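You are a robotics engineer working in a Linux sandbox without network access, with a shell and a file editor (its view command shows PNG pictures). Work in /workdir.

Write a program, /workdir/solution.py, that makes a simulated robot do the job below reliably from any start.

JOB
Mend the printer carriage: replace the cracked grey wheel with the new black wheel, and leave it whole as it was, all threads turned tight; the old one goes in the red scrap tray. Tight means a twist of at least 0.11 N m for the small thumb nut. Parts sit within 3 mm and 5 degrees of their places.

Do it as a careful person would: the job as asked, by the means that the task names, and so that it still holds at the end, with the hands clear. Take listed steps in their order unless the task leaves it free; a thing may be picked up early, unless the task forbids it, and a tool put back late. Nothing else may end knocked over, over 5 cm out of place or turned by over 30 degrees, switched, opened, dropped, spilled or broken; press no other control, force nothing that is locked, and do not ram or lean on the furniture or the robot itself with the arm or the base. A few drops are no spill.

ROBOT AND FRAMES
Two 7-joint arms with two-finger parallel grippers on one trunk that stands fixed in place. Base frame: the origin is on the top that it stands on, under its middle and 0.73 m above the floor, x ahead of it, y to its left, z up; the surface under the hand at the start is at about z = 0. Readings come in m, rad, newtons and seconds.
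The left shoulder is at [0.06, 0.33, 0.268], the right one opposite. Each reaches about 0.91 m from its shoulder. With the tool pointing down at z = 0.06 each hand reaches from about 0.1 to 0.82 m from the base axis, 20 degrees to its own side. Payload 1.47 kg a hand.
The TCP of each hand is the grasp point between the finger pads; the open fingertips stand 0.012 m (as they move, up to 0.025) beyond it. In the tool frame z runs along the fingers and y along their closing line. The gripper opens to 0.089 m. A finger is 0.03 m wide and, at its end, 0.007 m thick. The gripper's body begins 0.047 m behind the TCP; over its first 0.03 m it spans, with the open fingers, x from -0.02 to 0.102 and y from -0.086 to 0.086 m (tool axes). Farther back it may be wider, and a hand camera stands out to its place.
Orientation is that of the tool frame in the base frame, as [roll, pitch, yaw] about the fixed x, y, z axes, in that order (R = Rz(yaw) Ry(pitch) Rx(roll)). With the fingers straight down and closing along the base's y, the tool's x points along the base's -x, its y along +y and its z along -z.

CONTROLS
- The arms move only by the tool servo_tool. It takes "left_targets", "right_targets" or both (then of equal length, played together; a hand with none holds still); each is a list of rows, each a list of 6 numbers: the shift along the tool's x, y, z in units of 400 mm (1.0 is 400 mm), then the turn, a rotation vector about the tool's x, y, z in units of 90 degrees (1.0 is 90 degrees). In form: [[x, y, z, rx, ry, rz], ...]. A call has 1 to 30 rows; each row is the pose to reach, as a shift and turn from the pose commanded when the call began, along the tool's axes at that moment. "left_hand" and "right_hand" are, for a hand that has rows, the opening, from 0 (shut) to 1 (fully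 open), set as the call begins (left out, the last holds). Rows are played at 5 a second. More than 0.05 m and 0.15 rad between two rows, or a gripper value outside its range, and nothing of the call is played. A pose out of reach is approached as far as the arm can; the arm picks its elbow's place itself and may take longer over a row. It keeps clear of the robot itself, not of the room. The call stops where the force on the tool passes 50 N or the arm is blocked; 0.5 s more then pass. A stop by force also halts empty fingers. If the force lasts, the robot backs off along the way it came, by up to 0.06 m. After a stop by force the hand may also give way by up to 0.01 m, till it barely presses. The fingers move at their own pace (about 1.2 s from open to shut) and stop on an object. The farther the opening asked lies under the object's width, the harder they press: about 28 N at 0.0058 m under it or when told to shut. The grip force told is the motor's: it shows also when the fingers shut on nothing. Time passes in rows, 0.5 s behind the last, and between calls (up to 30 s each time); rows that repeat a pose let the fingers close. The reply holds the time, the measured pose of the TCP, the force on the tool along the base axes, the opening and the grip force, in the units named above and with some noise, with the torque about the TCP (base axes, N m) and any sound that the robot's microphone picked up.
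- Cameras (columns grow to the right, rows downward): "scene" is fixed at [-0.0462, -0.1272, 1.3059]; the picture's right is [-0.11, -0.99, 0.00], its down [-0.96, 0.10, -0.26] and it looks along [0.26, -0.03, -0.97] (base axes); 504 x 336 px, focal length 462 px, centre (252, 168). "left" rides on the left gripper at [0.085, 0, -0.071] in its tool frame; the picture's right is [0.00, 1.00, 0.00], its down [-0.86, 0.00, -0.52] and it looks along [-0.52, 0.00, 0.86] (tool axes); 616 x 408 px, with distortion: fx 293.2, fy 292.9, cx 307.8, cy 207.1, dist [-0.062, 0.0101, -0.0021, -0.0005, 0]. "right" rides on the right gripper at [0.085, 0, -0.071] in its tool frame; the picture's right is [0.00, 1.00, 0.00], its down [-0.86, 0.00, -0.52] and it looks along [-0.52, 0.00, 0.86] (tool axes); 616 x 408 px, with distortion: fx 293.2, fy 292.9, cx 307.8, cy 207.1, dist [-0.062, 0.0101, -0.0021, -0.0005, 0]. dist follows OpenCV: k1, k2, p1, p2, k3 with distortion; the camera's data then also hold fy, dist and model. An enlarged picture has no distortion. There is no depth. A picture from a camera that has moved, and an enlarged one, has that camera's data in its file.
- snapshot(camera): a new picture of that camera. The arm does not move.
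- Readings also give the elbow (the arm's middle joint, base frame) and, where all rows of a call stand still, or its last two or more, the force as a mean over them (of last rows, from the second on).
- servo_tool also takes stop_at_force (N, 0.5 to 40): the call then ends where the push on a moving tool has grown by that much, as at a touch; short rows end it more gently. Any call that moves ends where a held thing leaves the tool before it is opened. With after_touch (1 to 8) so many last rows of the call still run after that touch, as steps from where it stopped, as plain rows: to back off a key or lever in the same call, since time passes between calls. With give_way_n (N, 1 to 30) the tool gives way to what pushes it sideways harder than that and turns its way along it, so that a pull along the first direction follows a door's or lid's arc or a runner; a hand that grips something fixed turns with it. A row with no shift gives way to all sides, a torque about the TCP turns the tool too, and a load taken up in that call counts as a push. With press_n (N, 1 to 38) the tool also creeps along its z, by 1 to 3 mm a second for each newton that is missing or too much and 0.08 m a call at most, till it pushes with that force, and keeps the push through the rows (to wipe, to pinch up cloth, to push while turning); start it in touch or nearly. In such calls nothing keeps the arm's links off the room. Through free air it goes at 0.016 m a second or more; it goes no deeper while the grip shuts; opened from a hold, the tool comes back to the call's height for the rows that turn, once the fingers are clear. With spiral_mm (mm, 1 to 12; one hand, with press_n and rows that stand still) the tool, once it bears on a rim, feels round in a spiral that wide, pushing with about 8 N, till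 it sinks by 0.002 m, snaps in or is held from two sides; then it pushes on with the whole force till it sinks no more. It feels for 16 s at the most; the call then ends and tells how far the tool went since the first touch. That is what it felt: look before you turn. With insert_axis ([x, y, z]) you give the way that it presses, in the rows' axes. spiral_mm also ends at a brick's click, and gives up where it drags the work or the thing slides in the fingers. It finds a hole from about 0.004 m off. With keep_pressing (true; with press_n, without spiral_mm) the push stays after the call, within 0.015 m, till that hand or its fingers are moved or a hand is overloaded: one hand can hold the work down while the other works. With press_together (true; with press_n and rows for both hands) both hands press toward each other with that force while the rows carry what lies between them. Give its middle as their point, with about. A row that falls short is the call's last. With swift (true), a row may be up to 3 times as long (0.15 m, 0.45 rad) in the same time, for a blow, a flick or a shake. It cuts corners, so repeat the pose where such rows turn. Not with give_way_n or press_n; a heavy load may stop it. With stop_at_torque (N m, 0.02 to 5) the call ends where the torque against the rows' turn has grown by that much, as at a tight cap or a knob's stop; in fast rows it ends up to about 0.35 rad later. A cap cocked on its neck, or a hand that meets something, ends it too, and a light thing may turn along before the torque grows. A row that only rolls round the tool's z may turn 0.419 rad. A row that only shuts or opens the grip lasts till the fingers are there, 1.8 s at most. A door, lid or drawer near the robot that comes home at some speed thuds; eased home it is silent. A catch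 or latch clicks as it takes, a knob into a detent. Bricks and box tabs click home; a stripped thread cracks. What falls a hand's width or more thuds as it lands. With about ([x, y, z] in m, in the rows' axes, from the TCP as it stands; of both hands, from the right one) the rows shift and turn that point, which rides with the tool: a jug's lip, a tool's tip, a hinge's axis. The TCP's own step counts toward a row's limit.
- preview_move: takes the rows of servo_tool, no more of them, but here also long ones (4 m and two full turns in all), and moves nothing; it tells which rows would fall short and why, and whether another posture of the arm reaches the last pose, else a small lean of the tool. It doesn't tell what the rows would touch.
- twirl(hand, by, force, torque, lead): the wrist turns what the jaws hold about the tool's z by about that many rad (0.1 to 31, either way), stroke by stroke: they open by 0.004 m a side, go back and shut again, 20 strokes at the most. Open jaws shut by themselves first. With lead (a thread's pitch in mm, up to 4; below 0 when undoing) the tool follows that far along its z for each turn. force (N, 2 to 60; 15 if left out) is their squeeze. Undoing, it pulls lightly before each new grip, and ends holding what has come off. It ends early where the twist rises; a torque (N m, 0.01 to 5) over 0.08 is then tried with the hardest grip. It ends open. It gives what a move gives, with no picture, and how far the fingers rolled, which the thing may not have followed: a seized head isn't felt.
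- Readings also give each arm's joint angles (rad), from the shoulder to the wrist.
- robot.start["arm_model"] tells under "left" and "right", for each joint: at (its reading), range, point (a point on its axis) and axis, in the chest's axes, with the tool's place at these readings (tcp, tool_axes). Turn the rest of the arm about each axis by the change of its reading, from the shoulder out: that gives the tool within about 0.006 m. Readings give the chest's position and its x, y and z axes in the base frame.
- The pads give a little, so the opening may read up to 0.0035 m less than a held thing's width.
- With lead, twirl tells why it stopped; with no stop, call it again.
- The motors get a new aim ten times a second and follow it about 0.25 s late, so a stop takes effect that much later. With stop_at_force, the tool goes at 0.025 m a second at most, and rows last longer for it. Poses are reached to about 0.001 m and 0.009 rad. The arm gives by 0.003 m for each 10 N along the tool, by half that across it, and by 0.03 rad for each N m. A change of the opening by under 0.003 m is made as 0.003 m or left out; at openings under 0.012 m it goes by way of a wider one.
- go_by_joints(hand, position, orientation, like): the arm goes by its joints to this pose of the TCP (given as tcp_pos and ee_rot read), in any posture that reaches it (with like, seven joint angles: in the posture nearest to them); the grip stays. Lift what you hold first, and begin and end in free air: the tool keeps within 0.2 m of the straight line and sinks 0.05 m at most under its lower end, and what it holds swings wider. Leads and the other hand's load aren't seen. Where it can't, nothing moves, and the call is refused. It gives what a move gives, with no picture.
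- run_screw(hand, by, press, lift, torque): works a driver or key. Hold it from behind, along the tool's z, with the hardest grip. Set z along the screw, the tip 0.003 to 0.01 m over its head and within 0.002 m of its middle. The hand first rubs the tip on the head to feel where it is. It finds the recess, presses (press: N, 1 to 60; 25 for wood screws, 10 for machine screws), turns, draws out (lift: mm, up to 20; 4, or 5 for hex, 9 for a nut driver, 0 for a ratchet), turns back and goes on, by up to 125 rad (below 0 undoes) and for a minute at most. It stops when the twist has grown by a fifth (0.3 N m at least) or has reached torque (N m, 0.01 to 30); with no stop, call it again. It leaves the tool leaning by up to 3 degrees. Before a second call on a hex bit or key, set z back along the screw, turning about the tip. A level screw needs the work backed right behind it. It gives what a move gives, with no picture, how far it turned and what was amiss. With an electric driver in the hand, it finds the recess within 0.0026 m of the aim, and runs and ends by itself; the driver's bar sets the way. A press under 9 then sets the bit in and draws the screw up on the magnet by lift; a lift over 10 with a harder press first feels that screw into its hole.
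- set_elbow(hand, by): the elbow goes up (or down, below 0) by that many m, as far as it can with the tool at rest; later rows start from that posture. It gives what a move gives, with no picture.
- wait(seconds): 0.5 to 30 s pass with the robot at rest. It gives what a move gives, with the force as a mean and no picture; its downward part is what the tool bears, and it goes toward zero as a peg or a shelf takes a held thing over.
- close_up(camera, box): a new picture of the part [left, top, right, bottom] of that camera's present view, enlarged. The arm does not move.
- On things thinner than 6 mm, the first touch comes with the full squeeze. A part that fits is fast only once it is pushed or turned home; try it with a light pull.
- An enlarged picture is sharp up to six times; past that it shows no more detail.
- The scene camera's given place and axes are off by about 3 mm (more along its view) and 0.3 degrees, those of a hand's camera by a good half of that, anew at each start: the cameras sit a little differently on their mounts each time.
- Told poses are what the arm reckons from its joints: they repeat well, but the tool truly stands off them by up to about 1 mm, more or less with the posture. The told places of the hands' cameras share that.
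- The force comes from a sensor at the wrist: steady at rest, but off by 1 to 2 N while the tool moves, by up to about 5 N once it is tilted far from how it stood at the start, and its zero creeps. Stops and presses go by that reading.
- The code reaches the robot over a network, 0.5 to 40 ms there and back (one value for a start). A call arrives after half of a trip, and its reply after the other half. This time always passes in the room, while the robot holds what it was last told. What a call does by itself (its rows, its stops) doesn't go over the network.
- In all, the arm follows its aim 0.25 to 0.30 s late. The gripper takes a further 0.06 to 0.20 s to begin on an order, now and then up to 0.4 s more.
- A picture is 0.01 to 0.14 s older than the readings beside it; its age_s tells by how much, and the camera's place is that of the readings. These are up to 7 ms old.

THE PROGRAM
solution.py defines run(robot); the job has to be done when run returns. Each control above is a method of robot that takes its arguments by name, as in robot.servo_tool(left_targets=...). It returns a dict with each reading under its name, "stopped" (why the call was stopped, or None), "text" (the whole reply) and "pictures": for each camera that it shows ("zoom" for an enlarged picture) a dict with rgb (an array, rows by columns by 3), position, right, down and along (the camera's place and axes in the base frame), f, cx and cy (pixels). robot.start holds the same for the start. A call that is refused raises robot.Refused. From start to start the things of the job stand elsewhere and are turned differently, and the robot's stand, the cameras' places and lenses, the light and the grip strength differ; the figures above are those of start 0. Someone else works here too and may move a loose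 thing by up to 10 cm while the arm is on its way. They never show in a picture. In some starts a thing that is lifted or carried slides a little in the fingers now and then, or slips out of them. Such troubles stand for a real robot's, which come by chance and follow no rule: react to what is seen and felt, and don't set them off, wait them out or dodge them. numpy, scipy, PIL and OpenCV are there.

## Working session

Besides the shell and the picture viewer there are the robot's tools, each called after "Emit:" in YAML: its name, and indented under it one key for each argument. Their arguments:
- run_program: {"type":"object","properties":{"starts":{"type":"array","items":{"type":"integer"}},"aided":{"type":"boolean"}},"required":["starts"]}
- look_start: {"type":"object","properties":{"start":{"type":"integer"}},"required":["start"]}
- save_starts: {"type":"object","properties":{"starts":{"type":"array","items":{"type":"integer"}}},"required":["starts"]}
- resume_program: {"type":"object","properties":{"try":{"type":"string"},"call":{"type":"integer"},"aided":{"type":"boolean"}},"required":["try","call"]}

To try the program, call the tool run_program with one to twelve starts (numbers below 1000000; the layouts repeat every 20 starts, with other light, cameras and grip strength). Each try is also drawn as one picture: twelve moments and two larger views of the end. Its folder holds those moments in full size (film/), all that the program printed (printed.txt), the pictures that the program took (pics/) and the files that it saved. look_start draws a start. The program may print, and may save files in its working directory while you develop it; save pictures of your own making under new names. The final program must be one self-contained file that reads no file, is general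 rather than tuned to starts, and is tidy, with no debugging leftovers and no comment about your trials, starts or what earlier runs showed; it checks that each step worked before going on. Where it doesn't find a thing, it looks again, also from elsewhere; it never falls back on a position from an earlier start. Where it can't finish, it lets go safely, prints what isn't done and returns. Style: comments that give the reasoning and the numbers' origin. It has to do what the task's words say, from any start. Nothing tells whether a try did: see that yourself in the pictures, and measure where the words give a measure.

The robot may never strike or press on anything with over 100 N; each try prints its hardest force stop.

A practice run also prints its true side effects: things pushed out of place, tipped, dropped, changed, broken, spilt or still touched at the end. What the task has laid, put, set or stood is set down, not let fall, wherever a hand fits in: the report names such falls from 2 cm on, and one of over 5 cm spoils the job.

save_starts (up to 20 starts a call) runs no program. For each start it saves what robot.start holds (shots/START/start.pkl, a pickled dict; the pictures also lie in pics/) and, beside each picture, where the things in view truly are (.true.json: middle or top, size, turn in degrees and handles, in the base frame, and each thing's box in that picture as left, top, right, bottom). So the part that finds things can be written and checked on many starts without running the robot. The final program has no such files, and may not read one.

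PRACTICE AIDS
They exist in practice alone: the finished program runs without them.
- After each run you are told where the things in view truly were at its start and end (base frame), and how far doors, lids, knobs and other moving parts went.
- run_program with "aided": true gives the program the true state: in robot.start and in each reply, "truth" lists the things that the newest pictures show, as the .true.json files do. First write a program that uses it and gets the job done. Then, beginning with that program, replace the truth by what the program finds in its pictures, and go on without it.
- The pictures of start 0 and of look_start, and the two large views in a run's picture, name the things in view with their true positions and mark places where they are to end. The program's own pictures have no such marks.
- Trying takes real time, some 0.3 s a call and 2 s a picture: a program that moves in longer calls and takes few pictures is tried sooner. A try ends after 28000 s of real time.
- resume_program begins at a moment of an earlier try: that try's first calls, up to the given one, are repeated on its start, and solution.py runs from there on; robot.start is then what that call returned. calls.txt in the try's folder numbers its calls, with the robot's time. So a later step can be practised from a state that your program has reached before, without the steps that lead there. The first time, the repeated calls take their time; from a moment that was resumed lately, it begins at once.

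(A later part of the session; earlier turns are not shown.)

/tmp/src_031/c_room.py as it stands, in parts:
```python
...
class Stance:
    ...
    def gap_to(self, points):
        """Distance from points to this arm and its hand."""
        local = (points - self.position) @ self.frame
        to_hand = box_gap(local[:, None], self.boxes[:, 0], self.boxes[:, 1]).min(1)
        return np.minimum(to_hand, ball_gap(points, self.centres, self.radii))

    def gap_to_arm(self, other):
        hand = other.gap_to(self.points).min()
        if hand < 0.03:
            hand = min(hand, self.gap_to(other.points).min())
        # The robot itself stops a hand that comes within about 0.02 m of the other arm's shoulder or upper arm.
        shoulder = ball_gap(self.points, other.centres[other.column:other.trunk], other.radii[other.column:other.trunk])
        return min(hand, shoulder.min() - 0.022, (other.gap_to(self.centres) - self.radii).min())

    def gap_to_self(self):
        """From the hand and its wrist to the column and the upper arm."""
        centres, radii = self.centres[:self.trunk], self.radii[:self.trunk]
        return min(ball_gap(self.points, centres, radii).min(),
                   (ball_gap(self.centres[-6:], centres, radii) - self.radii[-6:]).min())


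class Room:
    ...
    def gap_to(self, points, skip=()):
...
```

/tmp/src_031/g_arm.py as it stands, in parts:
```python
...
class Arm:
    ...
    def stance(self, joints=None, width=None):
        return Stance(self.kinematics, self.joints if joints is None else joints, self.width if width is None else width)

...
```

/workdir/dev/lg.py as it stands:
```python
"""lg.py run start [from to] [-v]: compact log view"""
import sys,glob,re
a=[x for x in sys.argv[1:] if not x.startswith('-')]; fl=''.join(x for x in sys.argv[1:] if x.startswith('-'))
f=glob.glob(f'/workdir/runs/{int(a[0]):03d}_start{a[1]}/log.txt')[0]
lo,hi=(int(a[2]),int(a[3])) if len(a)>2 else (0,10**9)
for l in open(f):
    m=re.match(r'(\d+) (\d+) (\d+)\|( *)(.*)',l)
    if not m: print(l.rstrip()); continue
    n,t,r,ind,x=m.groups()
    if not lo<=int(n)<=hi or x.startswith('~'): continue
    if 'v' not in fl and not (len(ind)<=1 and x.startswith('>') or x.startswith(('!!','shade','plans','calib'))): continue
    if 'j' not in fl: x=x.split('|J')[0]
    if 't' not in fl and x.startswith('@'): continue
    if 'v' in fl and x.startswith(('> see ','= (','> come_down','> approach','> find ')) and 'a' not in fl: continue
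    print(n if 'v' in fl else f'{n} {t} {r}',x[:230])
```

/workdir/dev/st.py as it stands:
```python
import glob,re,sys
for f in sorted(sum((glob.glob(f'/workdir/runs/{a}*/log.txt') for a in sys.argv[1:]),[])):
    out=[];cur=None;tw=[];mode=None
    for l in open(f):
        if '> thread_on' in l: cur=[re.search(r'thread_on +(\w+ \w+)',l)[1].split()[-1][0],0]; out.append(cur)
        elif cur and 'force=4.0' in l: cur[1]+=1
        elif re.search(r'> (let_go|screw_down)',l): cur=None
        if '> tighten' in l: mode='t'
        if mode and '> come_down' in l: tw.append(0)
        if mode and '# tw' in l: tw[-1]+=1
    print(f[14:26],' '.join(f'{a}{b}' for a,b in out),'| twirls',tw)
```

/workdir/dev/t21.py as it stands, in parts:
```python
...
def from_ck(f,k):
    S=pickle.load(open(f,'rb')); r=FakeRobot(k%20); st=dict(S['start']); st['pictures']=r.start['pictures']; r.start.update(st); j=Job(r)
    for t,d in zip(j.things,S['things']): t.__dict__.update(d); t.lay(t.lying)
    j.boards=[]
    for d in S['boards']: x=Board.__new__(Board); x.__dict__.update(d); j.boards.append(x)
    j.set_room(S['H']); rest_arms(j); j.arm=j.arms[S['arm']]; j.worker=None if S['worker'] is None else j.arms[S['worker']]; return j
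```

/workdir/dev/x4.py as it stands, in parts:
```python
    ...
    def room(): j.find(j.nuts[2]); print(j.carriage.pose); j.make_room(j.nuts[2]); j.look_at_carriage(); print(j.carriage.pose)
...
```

```bash
cd /workdir; cat src/c_room.py; cat dev/t21.py | head -30; ls runs/031_start46
```

```text
# ----------------------------------------------------------------------------
# Clearances: the hand as boxes, the arm as balls, the room as a distance field
# ----------------------------------------------------------------------------

FULL_OPEN = 0.089
MAP_LOW, MAP_CELL, MAP_SHAPE = np.array([-0.05, -0.65, 0.0]), 0.01, (85, 130, 36)


def tip_length(width):
    """How far the fingertips stand beyond the TCP: they swing back as the gripper opens."""
    return float(np.interp(width, [0.04, 0.062, 0.08, FULL_OPEN], [0.025, 0.021, 0.0155, 0.012]))


@functools.lru_cache(None)
def hand_shape(width):
    """The hand's boxes (low and high corner, tool frame) and points on their faces; sizes as seen from the side."""
    half, knuckle, tip = width / 2, 0.064 + 0.25 * width, tip_length(width)
    boxes = np.array([
        ((-0.015, half, -0.005), (0.015, half + 0.010, tip)),         # finger ends
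        ((-0.015, -half - 0.010, -0.005), (0.015, -half, tip)),
        ((-0.016, half, -0.030), (0.016, half + 0.022, -0.005)),      # finger roots
        ((-0.016, -half - 0.022, -0.030), (0.016, -half, -0.005)),
        ((-0.012, -knuckle, -0.085), (0.012, knuckle, -0.034)),       # knuckles
        ((-0.028, -0.055, -0.080), (0.028, 0.055, -0.042)),           # body
        ((-0.038, -0.055, -0.180), (0.038, 0.055, -0.080)),
        ((-0.056, -0.022, -0.118), (-0.030, 0.022, -0.082)),          # box on its back
        ((0.030, -0.008, -0.125), (0.085, 0.008, -0.088)),            # camera stalk
        ((0.072, -0.015, -0.100), (0.104, 0.015, -0.070))])           # camera
    points = []
    for low, high in boxes:
        ticks = [np.linspace(a, b, int(np.ceil((b - a) / 0.016)) + 1) for a, b in zip(low, high)]
        lattice = np.array(list(itertools.product(*ticks)))
        points.append(lattice[((lattice == low) | (lattice == high)).any(1)])
    return boxes, np.vstack(points)


def box_gap(points, low, high):
    """Distance from points to a box along the axes, below 0 inside."""
    out = np.maximum(low - points, points - high)
    return np.linalg.norm(np.maximum(out, 0), axis=-1) + np.minimum(out.max(-1), 0)


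def rod_gap(points, a, b, radius):
    a, b = np.asarray(a, float), np.asarray(b, float)
    along = np.clip((points - a) @ (b - a) / ((b - a) @ (b - a)), 0, 1)
    return np.linalg.norm(points - a - along[:, None] * (b - a), axis=1) - radius


def ball_gap(points, centres, radii):
    return (cdist(points, centres) - radii).min(1)


class Stance:
    """The space that an arm takes up at given joint angles and opening."""

    def __init__(self, kinematics, joints, width):
        self.joints = np.array(joints)
        self.position, self.frame, at_joint, axes = kinematics.forward(joints)
        self.boxes, local = hand_shape(round(float(width), 3))
        self.points = self.position + local @ self.frame.T
        self.fingers = local[:, 2] > -0.02
        # The links are 0.1 m thick; the shoulder, elbow and wrist housings bulge along their axes.
        shoulder, elbow, wrist, behind = at_joint[1], at_joint[3], at_joint[5], -self.frame[:, 2]
        upper = at_joint[2] - shoulder
        bend = wrist + axes[4] * ((elbow - wrist) @ axes[4])
        column = [(at(shoulder, z), 0.052) for z in np.arange(0.02, shoulder[2], 0.035)]
        trunk = column + [(shoulder + k * upper + side * axes[1], 0.055) for k in (0, 0.2, 0.4) for side in (-0.065, 0, 0.065)]
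        trunk += [(shoulder + k * upper, 0.055) for k in (0.6, 0.8)]
        limb = [(elbow + side * axes[3], 0.055) for side in (-0.055, 0.055)]
        limb += [(bend + k * (wrist - bend), 0.06) for k in np.linspace(0, 0.85, 7)]
        limb += [(wrist + side * axes[5], 0.047) for side in (-0.04, 0.04)]
        limb += [(self.position + k * behind, 0.046) for k in (0.18, 0.21, 0.24, 0.27)]
        self.centres, self.radii = (np.array(x) for x in zip(*trunk, *limb))
        self.column, self.trunk = len(column), len(trunk)  # how many of the balls are those parts

    def gap_to(self, points):
        """Distance from points to this arm and its hand."""
        local = (points - self.position) @ self.frame
        to_hand = box_gap(local[:, None], self.boxes[:, 0], self.boxes[:, 1]).min(1)
        return np.minimum(to_hand, ball_gap(points, self.centres, self.radii))

    def gap_to_arm(self, other):
        hand = other.gap_to(self.points).min()
        if hand < 0.03:
            hand = min(hand, self.gap_to(other.points).min())
        # The robot itself stops a hand that comes within about 0.02 m of the other arm's shoulder or upper arm.
        shoulder = ball_gap(self.points, other.centres[other.column:other.trunk], other.radii[other.column:other.trunk])
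        return min(hand, shoulder.min() - 0.022, (other.gap_to(self.centres) - self.radii).min())

    def gap_to_self(self):
        """From the hand and its wrist to the column and the upper arm."""
        centres, radii = self.centres[:self.trunk], self.radii[:self.trunk]
        return min(ball_gap(self.points, centres, radii).min(),
                   (ball_gap(self.centres[-6:], centres, radii) - self.radii[-6:]).min())


class Room:
    """What the arms keep clear of: the top, the robot's mast, a height map, and the job's things as boxes."""

    def __init__(self, heights, things):
        self.heights, self.things = heights, things
        empty = (np.arange(MAP_SHAPE[2]) + 0.5) * MAP_CELL > heights[..., None]
        empty[0, 0, 0] = False  # a distance field needs one filled cell
        outside, inside = (ndimage.distance_transform_edt(cells) - 0.5 for cells in (empty, ~empty))
        self.field = np.where(empty, outside, -inside) * MAP_CELL

    def mapped_gap(self, points):
        cells = (points - MAP_LOW) / MAP_CELL - 0.5
        beyond = np.linalg.norm(cells - np.clip(cells, 0, np.array(MAP_SHAPE) - 1), axis=1) * MAP_CELL
        return ndimage.map_coordinates(self.field, cells.T, order=1, mode="nearest") + beyond / 2

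    def allow_for(self, middle, radius):
        """The map is drawn wide. Round a part that lies within its margin, takes back what the part takes up."""
        lacking = radius + 0.002 - self.mapped_gap(middle[None])[0]
        if lacking > 0:
            cells = MAP_LOW + (np.moveaxis(np.indices(MAP_SHAPE), 0, -1) + 0.5) * MAP_CELL
            self.field += lacking * ramp(np.linalg.norm(cells - middle, axis=-1), 0.14, 0.08)

    def gap_to(self, points, skip=()):
        gaps = [self.mapped_gap(points),
                # The mast between the arms: its foot, its flat head and the pole that leans back from it.
                np.maximum(np.hypot(points[:, 0], points[:, 1]) - 0.052, points[:, 2] - 0.09),
                box_gap(points, np.array([-0.13, -0.026, 0.085]), np.array([0.076, 0.026, 0.109])),
                rod_gap(points, (-0.005, 0, 0.11), (-0.20, 0, 0.70), 0.028)]
        gaps += [thing.gap_to(points) for thing in self.things if thing.pose is not None and thing not in skip]
        return np.min(gaps, axis=0)

    def gap(self, stance, skip=()):
        """The least clearance of an arm. Its fingers may come down to the top; nothing else may."""
        centres, radii = stance.centres[stance.trunk:], stance.radii[stance.trunk:]
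        return min(self.gap_to(stance.points, skip).min(), (self.gap_to(centres) - radii).min(),
                   stance.points[~stance.fingers, 2].min(), (centres[:, 2] - radii).min(), stance.gap_to_self())
exec(open('/workdir/dev/off.py').read())
def from_ck(f,k):
    S=pickle.load(open(f,'rb')); r=FakeRobot(k%20); st=dict(S['start']); st['pictures']=r.start['pictures']; r.start.update(st); j=Job(r)
    for t,d in zip(j.things,S['things']): t.__dict__.update(d); t.lay(t.lying)
    j.boards=[]
    for d in S['boards']: x=Board.__new__(Board); x.__dict__.update(d); j.boards.append(x)
    j.set_room(S['H']); rest_arms(j); j.arm=j.arms[S['arm']]; j.worker=None if S['worker'] is None else j.arms[S['worker']]; return j
calls.txt
ck0.pkl
ck47.pkl
film
film.png
log.txt
pics
printed.txt
solution.py
```

```bash
cd /workdir; cat dev/off.py | head -50; sed -n '88,94p' runs/031_start46/calls.txt | cut -c1-300; cat > dev/t40.py <<'E'
exec(open('/workdir/dev/t21.py').read().split("\nif ")[0])
j=from_ck('/workdir/runs/031_start46/ck47.pkl',46)
j.carriage.pose=np.array([0.2823,-0.1073,0,0,0,-1.87])
r=j.arms[1]
for q in ([0.23,-1.35,1.26,2.78,0.45,1.00,-1.99],[-0.19,-0.61,0.89,2.63,0.56,1.00,-2.38],[-0.45,-0.84,1.09,2.60,0.80,1.17,-1.10],[-0.64,-1.19,1.17,2.57,1.04,1.46,0.47]):
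    s=r.stance(np.array(q),0.0887)
    c,rad=s.centres[s.trunk:],s.radii[s.trunk:]
    print(s.position.round(3),'room',j.room.gap_to(s.points).min().round(3),(j.room.gap_to(c)-rad).round(3),'self',s.gap_to_self().round(3),'other',s.gap_to_arm(r.other.stance()).round(3))
    print(c[:2].round(3))
E
python dev/t40.py
```

```text
exec(open('/workdir/dev/lib.py').read())
np.set_printoptions(suppress=True,precision=3,linewidth=200)
class FakeRobot:
    class Refused(Exception): pass
    def __init__(s,k): s.start=start(k)
def truth_poses(k):
    T=things(k); out={}
    nuts=[t for t in T if 'thumb nut' in t['name']]
    return T
LAY={0:((.30,-.095),-32,(.097,.053),(.302,-.234)),1:((.202,-.018),-49,(.333,-.068),(.336,-.215)),2:((.554,-.02),169,(.396,-.046),(.272,.004)),3:((.338,-.093),-128,(.152,-.199),(.408,-.26)),4:((.247,-.304),-17,(.293,.001),(.405,-.102)),5:((.318,-.188),-50,(.261,-.073),(.274,-.328)),6:((.332,-.159),-107,(.12,-.191),(.3,-.31)),7:((.191,-.083),-55,(.175,.109),(.339,-.182)),8:((.274,-.278),-66,(.188,-.099),(.16,-.177)),9:((.377,-.087),-160,(.392,.041),(.24,-.087)),10:((.203,-.24),-171,(.153,.046),(.237,-.093)),11:((.147,.003),-90,(.27,-.062),(.26,-.145)),12:((.368,-.093),-57,(.21,-.248),(.31,-.269)),13:((.218,-.074),-46,(.225,-.365),(.306,-.24)),14:((.124,-.117),-90,(.331,-.233),(.369,-.141)),15:((.295,-.152),-104,(.346,-.001),(.133,-.149)),16:((.206,.158),-136,(.339,-.004),(.193,-.048)),17:((.348,-.093),-124,(.155,-.108),(.195,-.265)),18:((.277,-.099),-85,(.133,-.191),(.213,-.281)),19:((.287,-.234),-98,(.38,-.173),(.3,-.36))}
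def job(k):
    j=Job(FakeRobot(k)); c,yaw,w,t=LAY[k]
    j.carriage.pose=upright_pose(c,0,np.radians(yaw)); j.new.pose=upright_pose(w)
    ty=[x for x in things(k) if 'tray' in x['name'] and 'scrap' in x['name']]
    j.tray.pose=upright_pose(t,0,np.radians(ty[0].get('yaw',0)) if ty else 0)
    f=f'/tmp/room{k}.pkl'
    if not os.path.exists(f):
        S=sweeps(k); pts=raised_points(S,j.feet); b=leaning_boards(pts)
        pickle.dump((pts,[x.__dict__ for x in b],height_map(bare_table(S[0]+S[1],b,j.feet,j.things),pts,b)),open(f,'wb'))
    j.pts,b,H=pickle.load(open(f,'rb')); j.boards=[]
    for d in b: x=Board.__new__(Board); x.__dict__.update(d); j.boards.append(x)
    j.set_room(H)
    for a in j.arms:
        p,F=a.kinematics.forward(a.rest_joints)[:2]; a.readings[a.name+'_joint angles']=a.rest_joints; a.readings[a.name+'_tcp_pos']=p; a.readings[a.name+'_ee_rot']=Rotation.from_matrix(F).as_euler('xyz'); a.aim=(p,F)
    return j
def draw(j,extra=(),s=5):
    H=j.room.heights; im=np.dstack([np.clip(255-H/0.3*255-(H>0)*40,0,255).astype(np.uint8)]*3); im=cv2.resize(im,None,fx=s,fy=s,interpolation=cv2.INTER_NEAREST)
    P=lambda p:(int((p[1]-MAP_LOW[1])/MAP_CELL*s),int((p[0]-MAP_LOW[0])/MAP_CELL*s))
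    for t in j.things:
        if t.pose is not None: cv2.polylines(im,[cv2.convexHull(np.array([P(c) for c in placed(t.pose,t.corners())],np.int32))],True,(255,0,0) if t is j.tray else (255,140,0) if t is j.carriage else (0,0,200),1)
    for f in j.feet: cv2.circle(im,P(f),int(5.2*s),(0,150,0),1)
    cv2.circle(im,P((0,0)),int(5.2*s),(0,150,0),1)
    for p,c in extra: cv2.circle(im,P(p),2,c,-1)
    return np.ascontiguousarray(im[::-1,::-1])
R2={int(d.split('start')[1]):d for d in glob.glob('/workdir/runs/019_start*')}
def rest_arms(j):
    for a in j.arms:
        p,F=a.kinematics.forward(a.rest_joints)[:2]; a.readings[a.name+'_joint angles']=a.rest_joints; a.readings[a.name+'_tcp_pos']=p; a.readings[a.name+'_ee_rot']=Rotation.from_matrix(F).as_euler('xyz'); a.aim=(p,F)
def sweeps2(d): return [[hview(f) for f in sorted(glob.glob(d+f'/pics/*_{h}.png'))[1:9]] for h in ('left','right')]
def job2(k):
    S=pickle.load(open(R2[k]+'/state.pkl','rb')); r=FakeRobot(k%20); r.start.update(S['start']); j=Job(r)
    for t,p in zip(j.things,S['poses']): t.pose=p
    j.boards=[]
    for d in S['boards']: x=Board.__new__(Board); x.__dict__.update(d); j.boards.append(x)
    j.set_room(S['H']); rest_arms(j); return j
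def J(k):
    """best offline job for a layout"""
    for s in R2:
        if s%20==k:
            j=job2(s)
88 104.5 s servo_tool
89 106.4 s go_by_joints
90 110.9 s go_by_joints
91 116.2 s go_by_joints
92 118.3 s servo_tool
93 119.0 s servo_tool
94 119.0 s close_up
[ 0.239 -0.094  0.201] room 0.082 [0.292 0.288 0.239 0.198 0.159 0.123 0.091 0.066 0.051 0.099 0.03  0.11  0.095 0.079 0.064] self 0.075 other 0.175
[[-0.211 -0.359  0.399]
 [-0.241 -0.332  0.297]]
[ 0.303 -0.113  0.152] room 0.043 [0.238 0.142 0.152 0.157 0.166 0.178 0.193 0.211 0.23  0.257 0.243 0.19  0.22  0.25  0.267] self 0.13 other 0.273
[[-0.043 -0.304  0.552]
 [-0.098 -0.223  0.503]]
[ 0.304 -0.116  0.149] room 0.042 [0.16  0.08  0.066 0.08  0.1   0.125 0.152 0.182 0.213 0.255 0.245 0.187 0.217 0.247 0.264] self 0.12 other 0.253
[[-0.083 -0.237  0.518]
 [-0.12  -0.163  0.445]]
[ 0.301 -0.114  0.148] room 0.04 [ 0.079  0.029 -0.02  -0.002  0.031  0.069  0.11   0.151  0.194  0.254  0.246  0.186  0.216  0.246  0.266] self 0.119 other 0.213
[[-0.121 -0.162  0.443]
 [-0.125 -0.105  0.349]]
```

```bash
cd /workdir; python dev/st.py 031; python dev/lg.py 031 51 | tail -32 | cut -c1-120; python dev/lg.py 031 51 425 480 -v -t | cut -c1-175
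```

```text
031_start44/ w6 p2 n3 n1 n1 | twirls [1, 1, 1, 0]
031_start46/  | twirls []
031_start51/ w7 w2 p2 | twirls []
031_start52/ w2 p2 n3 n1 n1 | twirls [1, 5, 1, 0]
031_start53/ w1 p2 n1 n1 n3 | twirls [0, 8, 1, 5, 0]
031_start54/ w7 w2 p2 n5 n1 n1 | twirls [2, 3, 1, 0]
031_start55/ w2 p2 n1 n3 n6 | twirls [1, 1, 1, 0]
031_start59/ w9 w7 w2 p2 n1 n1 n1 | twirls [1, 6, 1, 0]
    _save(self); r=_att(self,step,tries); _S['step']=_S.get('step',0)+1; return r
                   ~~~~^^^^^^^^^^^^^^^^^
  File "solution.py", line 2271, in attempt
    return step()
  File "solution.py", line 2321, in g
    r=f(self,*a,**k)
  File "solution.py", line 2235, in put_on
    self.fetch(part, arm, sides or (1, -1))
    ~~~~~~~~~~^^^^^^^^^^^^^^^^^^^^^^^^^^^^^
  File "solution.py", line 2321, in g
    r=f(self,*a,**k)
  File "solution.py", line 1809, in fetch
    return self.take(thing, arm, sides, UPRIGHT)
           ~~~~~~~~~^^^^^^^^^^^^^^^^^^^^^^^^^^^^
  File "solution.py", line 2321, in g
    r=f(self,*a,**k)
  File "solution.py", line 1779, in take
    if self.pick_up(thing, arm, sides, style):
       ~~~~~~~~~~~~^^^^^^^^^^^^^^^^^^^^^^^^^^
  File "solution.py", line 2321, in g
    r=f(self,*a,**k)
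  File "solution.py", line 1749, in pick_up
    if not poses():
           ~~~~~^^
  File "solution.py", line 1747, in poses
    return self.grasps(arm, thing, thing.pose, sides, style)
           ~~~~~~~~~~~^^^^^^^^^^^^^^^^^^^^^^^^^^^^^^^^^^^^^^
  File "solution.py", line 1729, in grasps
    skip = [thing, self.carriage] if pose[2] > 0.04 else [thing]
                                     ~~~~^^^
TypeError: 'NoneType' object is not subscriptable

425 # se r force=6 n=1 P 191.8,1.3,117.6 61 F 0.2,0.0,0.0 T 0.01 w 0.0238  
426 # se r force=4.0 n=20 P 192.9,1.6,94.1 61 F 0.2,0.1,-0.2 T 0.02 w 0.0238  
427 # se r force=4.0 n=12 P 192.5,1.8,83.1 61 F 0.3,0.0,0.4 T 0.01 w 0.0238 stopped in row 12 (right hand): the force on the tool changed by as much as was asked; the commande
428 # se r hand=0.404 n=1 P 192.5,1.8,83.1 61 F 0.2,0.1,0.1 T 0.01 w 0.036  
428 > let_go 
429 # se r hand=0.404 n=1 P 192.5,1.8,83.1 61 F 0.2,0.1,0.1 T 0.01 w 0.036  
430 # se r n=1 P 192.3,0.9,103.4 61 F 0.2,0.0,0.0 T 0.01 w 0.036  
431 # se r n=2 P 192.2,0.4,144.9 60 F 0.1,0.1,0.1 T 0.01 w 0.036  
432 # se r hand=0.404 n=1 P 191.9,0.1,170.0 60 F 0.3,0.2,-0.2 T 0.01 w 0.036  
433 # se r hand=0.404 n=1 P 198.3,-25.7,170.1 60 F 0.1,0.3,-0.1 T 0.01 w 0.036  
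434 @ clos r he 204,2,44/-94 wh 193,3,59/-63 wh 238,27,59/-94 wh 234,-28,59/-94 pl 301,202,6/-165 nu 300,102,7/63 nu 341,42,7/72 nu 287,-37,7/90 GW 260,-144,9/-106 tr 260,-145
434 fit 191.4,1.9,0.1 -94.4 d -0.5,-0.1,-0.0,0.0,0.0,3.4 s 0.81
434 > see_on_stud  black wheel
435 # se r n=1 P 191.0,2.5,170.0 60 F 0.0,0.1,0.0 T 0.0 w 0.036  
436 @ clos r he 204,2,44/-94 wh 193,3,59/-63 wh 238,27,59/-94 wh 234,-28,59/-94 pl 301,202,6/-165 nu 300,102,7/63 nu 341,42,7/72 nu 287,-37,7/90 GW 260,-144,9/-106 tr 260,-145
436 fit 191.5,1.8,54.1 -94.4 d 0.1,-0.1,-0.0,0.0,0.0,0.0 s 0.83
436 fit 191.5,1.8,54.2 -94.4 d 0.1,-0.1,-0.0,0.0,0.0,0.0 s 0.83
436 > put_on  back plate
436 > fetch  back plate right <2>
436 > take  back plate right <2> (0.0000, 0.0000)
436 > pick_up  back plate right <2> (0.0000, 0.0000)
437 # se r hand=0.326 n=19 P 298.4,206.1,170.6 -75 F 0.4,0.0,0.1 T 0.02 w 0.0287  
438 # se r force=8 hand=0.326 n=3 P 298.5,206.4,89.3 -75 F 0.3,0.0,0.2 T 0.02 w 0.0287  
439 @ clos r he 204,2,44/-94 wh 193,3,59/-63 wh 238,27,59/-94 wh 234,-28,59/-94 pl 301,202,6/-165 nu 300,102,7/63 nu 341,42,7/72 nu 287,-37,7/90 GW 260,-144,9/-106 tr 260,-145
439 fit 294.4,221.5,1.4 -164.9 d 0.3,-0.1,0.0,0.0,0.0,-1.9 s 0.93
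440 # se r force=8 n=1 P 298.5,206.4,89.2 -75 F 0.2,0.0,0.0 T 0.01 w 0.0287  
441 # se r force=8 n=1 P 298.8,205.9,63.9 -75 F 0.1,0.0,-0.1 T 0.01 w 0.0287  
442 # se r force=8 n=2 P 298.2,205.9,33.7 -75 F 0.2,0.1,0.4 T 0.01 w 0.0287  
443 # se r force=8 n=1 P 298.5,206.4,29.4 -75 F 0.2,0.0,0.3 T 0.01 w 0.0287  
443 > grab  back plate [ 0.2944  0.2215  0.0014  0.      0.     -2.8781]
444 # se r hand=0.124 n=1 P 298.5,206.4,29.3 -75 F 0.1,-0.0,0.3 T 0.01 w 0.0172  
445 # se r n=2 P 298.8,205.1,69.0 -75 F 0.0,0.2,-0.2 T 0.01 w 0.0172  
445 = True
445 > thread_on  back plate 0.0640
446 # se r n=3 P 298.7,205.1,169.9 -75 F 0.0,0.4,-0.2 T 0.01 w 0.0172  
447 # se r n=10 P 183.6,3.3,169.9 -4 F 0.2,-0.1,0.0 T 0.01 w 0.0168  
448 @ clos r he 204,2,44/-94 wh 193,3,59/-63 wh 238,27,59/-94 wh 234,-28,59/-94 pl 189,4,147/-94 nu 300,102,7/63 nu 341,42,7/72 nu 287,-37,7/90 GW 260,-144,9/-106 tr 260,-145,
448 fit 191.5,1.9,0.1 -94.5 d 0.1,0.0,-0.0,0.0,0.0,-0.2 s 0.87
449 # se r n=1 P 207.9,0.8,169.9 -5 F 0.2,-0.1,-0.3 T 0.01 w 0.0168  
450 # se r n=2 P 207.3,0.7,127.3 -5 F 0.1,-0.3,-0.2 T 0.0 w 0.0168  
451 # se r force=8 n=1 P 207.1,0.9,127.6 -5 F 0.1,-0.1,-0.1 T 0.0 w 0.0168  
452 # se r force=8 n=1 P 207.1,0.9,127.6 -5 F 0.2,-0.2,0.0 T 0.01 w 0.0168  
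452 > see_in_hand 
453 @ clos r he 204,2,44/-94 wh 193,3,59/-63 wh 238,27,59/-94 wh 234,-28,59/-94 pl 213,1,105/-95 nu 300,102,7/63 nu 341,42,7/72 nu 287,-37,7/90 GW 260,-144,9/-106 tr 260,-145,
453 fit 190.4,1.5,99.4 -94.6 d -1.1,-0.6,-0.3,-0.2,1.8,-0.7 s 0.75
453 fit 190.8,1.6,98.4 -94.8 d -0.9,-0.6,-0.2,3.3,43.2,-3.6 s 0.60
453 fit 190.4,1.5,99.5 -94.6 d -0.9,-0.7,-1.4,-7.0,-67.0,0.1 s 0.74
453 fit 194.9,0.8,97.4 -94.8 d 2.8,-1.4,0.0,-21.6,17.2,-3.5 s 0.37
453 fit 190.8,1.3,101.7 -94.6 d -0.4,-0.9,-0.5,-1.6,-13.5,-0.7 s 0.41
453 fit 196.3,1.2,94.9 -95.1 d 3.2,-0.9,-0.2,6.6,-12.2,-8.7 s 0.21
453 fit 188.2,2.0,104.5 -94.5 d -3.2,-0.2,-0.1,-6.9,-19.8,1.8 s 0.38
453 fit 188.1,1.8,97.7 -94.9 d -3.4,-0.4,1.0,2.9,28.7,-4.4 s 0.62
453 fit 190.9,1.6,95.8 -94.7 d -0.8,-0.6,0.2,-1.0,-10.7,-2.4 s 0.55
453 fit 188.2,1.8,97.9 -94.8 d -3.1,-0.4,-0.0,-3.1,-41.0,-4.1 s 0.63
453 fit 191.5,1.7,94.3 -94.9 d -0.6,-0.5,-0.1,4.2,26.5,-4.9 s 0.51
453 fit 189.3,1.6,98.9 -94.6 d -1.9,-0.6,-0.3,-2.5,-11.2,0.5 s 0.44
453 fit 196.9,1.4,92.1 -95.2 d 3.8,-0.6,-0.0,7.1,11.6,-10.6 s 0.38
453 fit 188.0,1.9,101.7 -94.4 d -3.4,-0.3,0.1,17.0,0.5,4.3 s 0.23
453 fit 191.6,1.7,94.1 -94.5 d 0.1,-0.5,0.3,-5.1,4.3,1.9 s 0.44
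453 fit 187.8,2.1,92.8 -94.6 d -3.9,-0.1,0.2,-2.9,9.3,0.6 s 0.34
453 fit 189.5,1.8,94.8 -94.4 d -1.8,-0.4,-0.1,-8.0,-0.3,2.9 s 0.43
453 fit 191.5,1.9,92.1 -95.1 d -0.6,-0.2,0.7,4.6,-12.6,-8.5 s 0.42
453 fit 187.5,1.9,96.2 -94.5 d -3.7,-0.3,0.0,-8.5,-0.7,2.4 s 0.43
453 fit 195.3,1.9,89.1 -95.2 d 2.2,-0.1,-0.0,4.8,-4.8,-10.7 s 0.34
453 fit 187.3,2.0,97.9 -94.6 d -4.0,-0.2,-0.7,-6.9,-41.8,0.0 s 0.23
453 fit 193.1,1.3,101.5 -93.8 d 1.6,-0.9,-1.2,-20.1,-27.4,13.9 s 0.57
453 fit 192.5,1.4,101.0 -94.4 d 0.8,-0.8,-0.6,-0.3,46.8,3.3 s 0.57
453 fit 189.3,1.7,103.5 -94.7 d -2.0,-0.5,-0.3,3.2,20.5,-1.2 s 0.43
453 fit 192.6,1.4,100.4 -94.8 d 0.4,-0.7,0.0,2.4,10.0,-3.6 s 0.19
453 fit 192.3,1.5,105.6 -94.6 d 1.0,-0.7,0.4,1.5,6.8,-0.6 s 0.41
453 fit 188.5,1.9,98.4 -94.6 d -4.6,-0.1,0.2,-1.9,23.0,0.1 s 0.30
453 fit 189.2,1.7,107.3 -94.5 d -2.1,-0.5,-0.3,-5.6,-2.1,1.2 s 0.37
453 = True
454 # se r force=6 n=1 P 207.6,1.4,117.9 -4 F 0.3,-0.3,0.0 T 0.02 w 0.0168  
455 # se r force=4.0 n=20 P 207.8,1.3,94.4 -4 F 0.4,-0.2,-0.2 T 0.01 w 0.0168  
456 # se r force=4.0 n=3 P 207.9,1.8,93.4 -4 F 0.5,-0.3,0.5 T 0.01 w 0.0168 stopped in row 3 (right hand): the force on the tool changed by as much as was asked; the commanded
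457 # se r hand=0.326 n=1 P 207.9,1.8,93.4 -4 F 0.5,-0.1,-0.0 T 0.01 w 0.029  
457 > let_go 
458 # se r hand=0.382 n=1 P 207.9,1.7,93.4 -4 F 0.5,0.1,-0.2 T 0.01 w 0.0343  
459 # se r n=1 P 208.1,1.4,113.4 -4 F 0.4,0.2,0.4 T 0.01 w 0.0343  
460 # se r n=2 P 207.7,0.6,144.8 -4 F 0.3,0.1,0.0 T 0.0 w 0.0343  
461 # se r hand=0.385 n=1 P 208.0,1.1,170.3 -4 F 0.3,-0.3,-0.1 T 0.01 w 0.0343  
462 # se r hand=0.385 n=1 P 183.5,-0.6,169.9 0 F 0.6,-0.1,-0.2 T 0.0 w 0.0343  
463 @ clos r he 204,2,44/-94 wh 193,3,59/-63 wh 238,28,59/-94 wh 234,-28,59/-94 pl 214,2,70/-94 nu 300,102,7/63 nu 341,42,7/72 nu 287,-37,7/90 GW 260,-144,9/-106 tr 260,-145,4
463 fit 191.9,2.0,0.1 -93.9 d 0.4,0.1,-0.0,0.0,0.0,9.2 s 0.62
463 > see_on_stud  back plate
464 # se r n=1 P 192.4,1.9,169.6 0 F 0.2,0.1,-0.1 T 0.02 w 0.0343  
465 @ clos r he 204,2,44/-94 wh 193,3,59/-63 wh 238,28,59/-94 wh 234,-28,59/-94 pl 214,2,70/-94 nu 300,102,7/63 nu 341,42,7/72 nu 287,-37,7/90 GW 260,-144,9/-106 tr 260,-145,4
465 fit 191.0,2.2,64.1 -93.9 d -0.9,0.2,0.0,0.0,0.0,0.0 s 0.87
465 fit 191.6,2.4,66.4 -93.9 d -0.3,0.4,0.0,0.0,0.0,0.0 s 0.80
465 !! the back plate isn't down on its seat
465 > let_go 
465 > put_on  back plate
465 > lift_off  back plate
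466 # se r hand=0.326 n=1 P 183.8,2.2,169.6 -4 F 0.6,-0.1,-0.1 T 0.02 w 0.029  
467 @ clos r he 204,2,44/-94 wh 193,3,59/-63 wh 238,28,59/-94 wh 234,-28,59/-94 pl 214,2,70/-94 nu 300,102,7/63 nu 341,42,7/72 nu 287,-37,7/90 GW 260,-144,9/-106 tr 260,-145,4
467 fit 191.1,2.1,0.1 -94.1 d -0.8,0.1,-0.0,0.0,0.0,-3.8 s 0.72
468 # se r n=1 P 207.2,0.9,170.2 -4 F 0.3,-0.2,0.5 T 0.0 w 0.029  
469 # se r n=1 P 207.0,0.6,140.2 -4 F 0.5,-0.2,0.1 T 0.0 w 0.029  
470 # se r force=8 n=2 P 206.6,0.8,99.5 -4 F 0.2,-0.2,0.0 T 0.01 w 0.029  
471 # se r force=8 n=1 P 206.6,1.0,95.3 -4 F -0.2,0.0,0.2 T 0.01 w 0.029  
472 # se r n=3 P 206.6,0.9,95.5 -4 F -0.1,0.0,0.2 T 0.01 w 0.029  
472 > grab  back plate [ 0.1911  0.0021  0.0672  0.      0.     -1.6431]
473 # se r hand=0.124 n=1 P 206.6,1.0,95.5 -4 F 0.0,-0.1,0.2 T 0.01 w 0.0168  
473 > draw_off  0.1600
474 # se r n=2 P 207.0,1.1,99.4 -4 F 0.2,0.1,0.1 T 0.0 w 0.0168  
475 # se r n=3 P 206.8,1.0,99.2 -4 F 0.1,0.1,0.1 T 0.0 w 0.0168  
476 # se r n=6 P 207.4,1.6,122.6 -4 F 0.1,0.0,-0.3 T 0.0 w 0.0168  
477 # se r n=3 P 207.3,1.5,122.3 -4 F 0.1,0.1,-0.2 T 0.01 w 0.0168  
478 # se r n=1 P 207.2,1.0,144.7 -4 F 0.4,0.3,-0.1 T 0.01 w 0.0168  
478 > fetch  back plate right <2>
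478 > take  back plate right <2> (0.0000, 0.0000)
478 > pick_up  back plate right <2> (0.0000, 0.0000)
478 Traceback (most recent call last):
  File "solution.py", line 2394, in run
    else: _run(robot)
          ~~~~^^^^^^^
  File "solution.py", line 2292, in run
    job.attempt(step)
    ~~~~~~~~~~~^^^^^^
  File "solution.py", line 2379, in attempt
    _save(self); r=_att(self,step,tries); _S['step']=_S.get('step',0)+1; return r
                   ~~~~^^^^^^^^^^^^^^^^^
  File "solution.py", line 2271, in attempt
    return step()
  File "solution.py", line 2321, in g
    r=f(self,*a,**k)
  File "solution.py", line 2235, in put_on
    self.fetch(part, arm, sides or (1, -1))
    ~~~~~~~~~~^^^^^^^^^^^^^^^^^^^^^^^^^^^^^
  File "solution.py", line 2321, in g
    r=f(self,*a,**k)
  File "solution.py", line 1809, in fetch
    return self.take(thing, arm, sides, UPRIGHT)
           ~~~~~~~~~^^^^^^^^^^^^^^^^^^^^^^^^^^^^
  File "solution.py", line 2321, in g
    r=f(self,*a,**k)
  File "solution.py", line 1779, in take
    if self.pick_up(thing, arm, sides, style):
       ~~~~~~~~~~~~^^^^^^^^^^^^^^^^^^^^^^^^^^
  File "solution.py", line 2321, in g
    r=f(self,*a,**k)
  File "solution.py", line 1749, in pick_up
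    if not poses():
           ~~~~~^^
  File "solution.py", line 1747, in poses
    return self.grasps(arm, thing, thing.pose, sides, style)
           ~~~~~~~~~~~^^^^^^^^^^^^^^^^^^^^^^^^^^^^^^^^^^^^^^
  File "solution.py", line 1729, in grasps
    skip = [thing, self.carriage] if pose[2] > 0.04 else [thing]
                                     ~~~~^^^
TypeError: 'NoneType' object is not subscriptable
```

```bash
cd /workdir; cat > dev/wi.py <<'E'
"""wi.py RUN...: wheel/nut insertions: the estimates against the truth"""
import glob,re,sys
import numpy as np
for f in sorted(sum((glob.glob(f'/workdir/runs/{a}*/log.txt') for a in sys.argv[2:]),[])):
    Ls=open(f).read().split('\n')
    for i,l in enumerate(Ls):
        if '> thread_on' in l and sys.argv[1] in l:
            print('==',f[14:26],l.split('|')[0],l.split('thread_on')[1])
            nf=0
            for m in Ls[i+1:i+140]:
                x=m.split('|',1)[1].strip() if '|' in m else m
                if re.match(r'> (let_go|screw_down|run_nut)',x): break
                if x.startswith('fit'):
                    nf+=1
                    if nf<=3: print('   ',x[:70])
                elif x.startswith('@'): nf=0; print('   ',' '.join(re.findall(r'(?:he|wh) \S+',x)))
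                elif 'force=4.0' in x and 'stopped' in x or 'force=10' in x: print('   ',re.sub(r' T .*','',x)[6:])
                elif x.startswith('!!'): print('   ',x)
E
python dev/wi.py wheel 031_start51 031_start54 031_start59 031_start44 | cut -c1-120
```

```text
== 031_start44/ 334 604 1653   black wheel 0.0540
    he 310,-188,44/14 wh 300,-207,146/50 wh 275,-163,59/14 wh 330,-150,59/14
    fit 313.6,-197.7,0.0 13.7 d 0.6,0.4,0.0,0.0,0.0,8.3 s 0.84
    he 310,-188,44/14 wh 313,-198,104/51 wh 275,-163,59/14 wh 330,-150,59/14
    fit 314.3,-197.6,99.5 -29.6 d 0.9,0.1,0.1,0.6,-1.5,0.0 s 0.86
     force=4.0 n=20 P 313.6,-197.5,115.0 76 F -0.6,0.4,0.0
     force=4.0 n=20 P 314.2,-197.2,115.1 76 F -1.0,0.5,-0.2
     force=4.0 n=20 P 312.4,-197.5,114.8 76 F -0.8,0.7,-0.1
     force=4.0 n=20 P 314.0,-196.8,115.1 76 F -0.9,0.6,0.1
     force=4.0 n=12 P 312.6,-198.4,82.5 75 F -0.7,0.8,0.5
== 031_start51/ 364 639 1632   black wheel 0.0540
    he 205,2,44/-95 wh 207,-28,147/-49 wh 239,27,59/-95 wh 234,-28,59/-95
    fit 192.7,2.2,0.1 -95.0 d -0.7,-0.1,-0.0,0.0,0.0,4.8 s 0.77
    he 205,2,44/-95 wh 193,5,104/-48 wh 239,27,59/-95 wh 234,-28,59/-95
    fit 192.1,3.3,99.8 -14.5 d -0.6,0.5,0.2,-2.1,-0.1,0.0 s 0.85
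     force=4.0 n=20 P 193.4,2.4,114.4 75 F 0.3,-0.1,-0.2
     force=4.0 n=20 P 194.0,1.5,114.1 75 F 0.1,0.4,0.0
     force=4.0 n=20 P 192.5,2.7,115.4 75 F 0.6,-0.3,0.3
     force=4.0 n=20 P 193.7,2.7,114.5 75 F 0.2,-0.5,0.2
     force=4.0 n=20 P 192.8,1.4,114.0 75 F 0.0,0.1,-0.1
     force=4.0 n=20 P 192.4,2.7,114.7 75 F 0.3,0.1,-0.3
     force=4.0 n=20 P 193.8,1.5,114.6 75 F -0.3,0.2,0.2
    !! the black wheel doesn't go over its stud
== 031_start51/ 416 697 1702   black wheel 0.0540
    he 204,2,44/-95 wh 200,-25,146/-63 wh 238,28,59/-95 wh 234,-28,59/-95
    fit 191.9,2.0,0.1 -94.6 d -0.8,-0.2,-0.0,0.0,0.0,6.4 s 0.75
    he 204,2,44/-95 wh 193,3,103/-63 wh 238,28,59/-95 wh 234,-28,59/-95
    fit 191.8,2.2,99.2 -30.0 d -0.4,0.6,-0.3,2.5,-3.3,0.0 s 0.92
     force=4.0 n=12 P 192.5,1.8,83.1 61 F 0.3,0.0,0.4
== 031_start54/ 337 610 1708   black wheel 0.0540
    he 182,-73,44/-63 wh 198,-97,147/115 wh 198,-34,59/-63 wh 223,-84,59/-63
    fit 170.4,-78.9,-0.2 -63.1 d -0.3,0.1,0.0,0.0,0.0,-1.3 s 0.84
    he 182,-73,44/-63 wh 171,-78,106/115 wh 198,-34,59/-63 wh 223,-84,59/-63
    fit 169.5,-78.6,100.7 44.8 d -0.6,0.3,0.6,-5.1,-0.0,0.0 s 0.94
     force=4.0 n=20 P 170.8,-78.9,114.5 105 F -0.3,0.4,0.0
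     force=4.0 n=20 P 172.8,-79.3,114.5 105 F -0.3,0.1,0.0
     force=4.0 n=20 P 170.6,-79.2,114.5 105 F 0.1,-0.1,0.3
     force=4.0 n=20 P 170.7,-78.1,114.3 105 F -0.1,0.4,-0.2
     force=4.0 n=20 P 170.2,-79.6,113.9 105 F -0.1,0.4,0.4
     force=4.0 n=20 P 170.6,-78.5,114.2 105 F -0.1,-0.1,0.3
     force=4.0 n=20 P 171.2,-79.9,114.1 105 F -0.3,0.5,0.2
    !! the black wheel doesn't go over its stud
== 031_start54/ 387 665 1773   black wheel 0.0540
    he 181,-73,44/-64 wh 198,-97,146/115 wh 197,-34,59/-64 wh 222,-84,59/-63
    fit 169.7,-79.1,-0.2 -63.3 d -0.7,-0.2,0.0,0.0,0.0,-2.5 s 0.84
    he 181,-73,44/-64 wh 170,-79,105/115 wh 197,-34,59/-64 wh 222,-84,59/-63
    fit 169.3,-79.6,100.4 44.6 d -0.5,-0.0,-0.1,-1.4,3.6,0.0 s 0.96
     force=4.0 n=12 P 169.9,-78.9,82.8 105 F 0.0,0.2,0.4
== 031_start59/ 342 577 1591   black wheel 0.0540
    he 305,-195,44/-78 wh 290,-207,147/-21 wh 331,-161,59/-78 wh 342,-215,59/-78
    fit 294.4,-197.6,-0.0 -77.9 d -0.0,-0.9,-0.0,0.0,0.0,10.6 s 0.82
    he 305,-195,44/-78 wh 295,-198,106/-20 wh 331,-161,59/-78 wh 342,-215,59/-78
    fit 294.7,-198.7,101.1 15.7 d 0.2,-0.8,0.6,-1.0,2.6,0.0 s 0.70
    fit 294.5,-198.8,100.8 15.7 d -0.2,-1.0,0.3,-8.7,19.6,0.0 s 0.53
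    fit 294.4,-198.8,100.9 15.7 d 0.1,-0.8,0.4,31.5,-51.6,0.0 s 0.69
     force=4.0 n=12 P 294.2,-196.9,82.1 30 F -0.2,0.2,0.7
     force=10.0 n=4 P 294.2,-196.8,82.1 30 F -0.1,0.5,0.4
     force=4.0 n=20 P 294.8,-197.3,114.8 30 F -0.2,0.5,-0.4
     force=4.0 n=20 P 292.5,-197.4,114.0 30 F -0.4,0.1,-0.1
     force=4.0 n=20 P 294.4,-195.8,115.5 30 F -0.9,-0.2,-0.1
     force=4.0 n=12 P 292.9,-197.9,82.1 30 F -0.3,0.2,0.9
     force=10.0 n=4 P 292.9,-198.0,82.1 30 F -0.2,0.3,0.8
     force=4.0 n=20 P 292.6,-196.4,115.2 30 F -0.4,0.2,0.1
     force=4.0 n=20 P 294.0,-198.1,115.0 30 F -0.1,0.4,-0.1
    !! the black wheel doesn't go over its stud
== 031_start59/ 396 652 1692   black wheel 0.0540
    he 303,-196,44/-76 wh 331,-167,146/-171 wh 327,-162,59/-77 wh 340,-216,59/-77
    fit 292.3,-199.2,-0.0 -77.9 d -2.1,-1.6,-0.0,0.0,0.0,-0.9 s 0.55
    he 303,-196,44/-76 wh 292,-199,104/-171 wh 327,-162,59/-77 wh 340,-216,59/-77
    fit 292.1,-200.0,100.1 -135.1 d 0.0,-1.1,-0.3,-8.8,7.5,0.0 s 0.80
    fit 291.9,-200.2,100.3 -135.1 d 0.0,-1.1,-0.1,46.8,-23.7,0.0 s 0.78
    fit 292.3,-199.5,99.8 -135.1 d 0.2,-0.8,-0.5,-24.9,23.3,0.0 s 0.54
     force=4.0 n=20 P 291.8,-198.4,115.6 -120 F 0.0,-0.1,-0.1
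     force=4.0 n=20 P 293.7,-198.4,116.7 -120 F -0.2,0.3,0.2
     force=4.0 n=20 P 291.1,-198.6,115.1 -120 F 0.1,0.3,-0.6
     force=4.0 n=20 P 291.9,-197.4,116.3 -120 F -0.2,0.2,-0.1
     force=4.0 n=20 P 291.3,-199.2,115.0 -120 F -0.1,0.4,-0.5
     force=4.0 n=20 P 291.7,-197.7,115.9 -120 F -0.2,-0.1,-0.4
     force=4.0 n=20 P 291.9,-199.4,115.5 -120 F -0.3,0.3,-0.4
    !! the black wheel doesn't go over its stud
== 031_start59/ 481 756 1799   black wheel 0.0540
    he 302,-196,44/-77 wh 284,-203,148/-175 wh 327,-162,59/-77 wh 340,-216,59/-77
    fit 291.7,-199.0,-0.0 -76.7 d -0.7,0.3,-0.0,0.0,0.0,20.6 s 0.77
    he 302,-196,44/-77 wh 292,-199,106/-174 wh 327,-162,59/-77 wh 340,-216,59/-77
    fit 292.2,-200.1,101.0 -134.0 d 0.4,-0.8,0.8,-3.3,1.0,0.0 s 0.70
    fit 292.1,-200.1,100.8 -134.0 d 0.0,-0.9,0.5,-10.7,15.8,0.0 s 0.51
    fit 291.9,-200.1,100.8 -134.0 d 0.3,-0.9,0.5,13.3,-58.6,0.0 s 0.70
     force=4.0 n=12 P 290.8,-197.5,81.6 15 F 0.1,0.2,0.6
```

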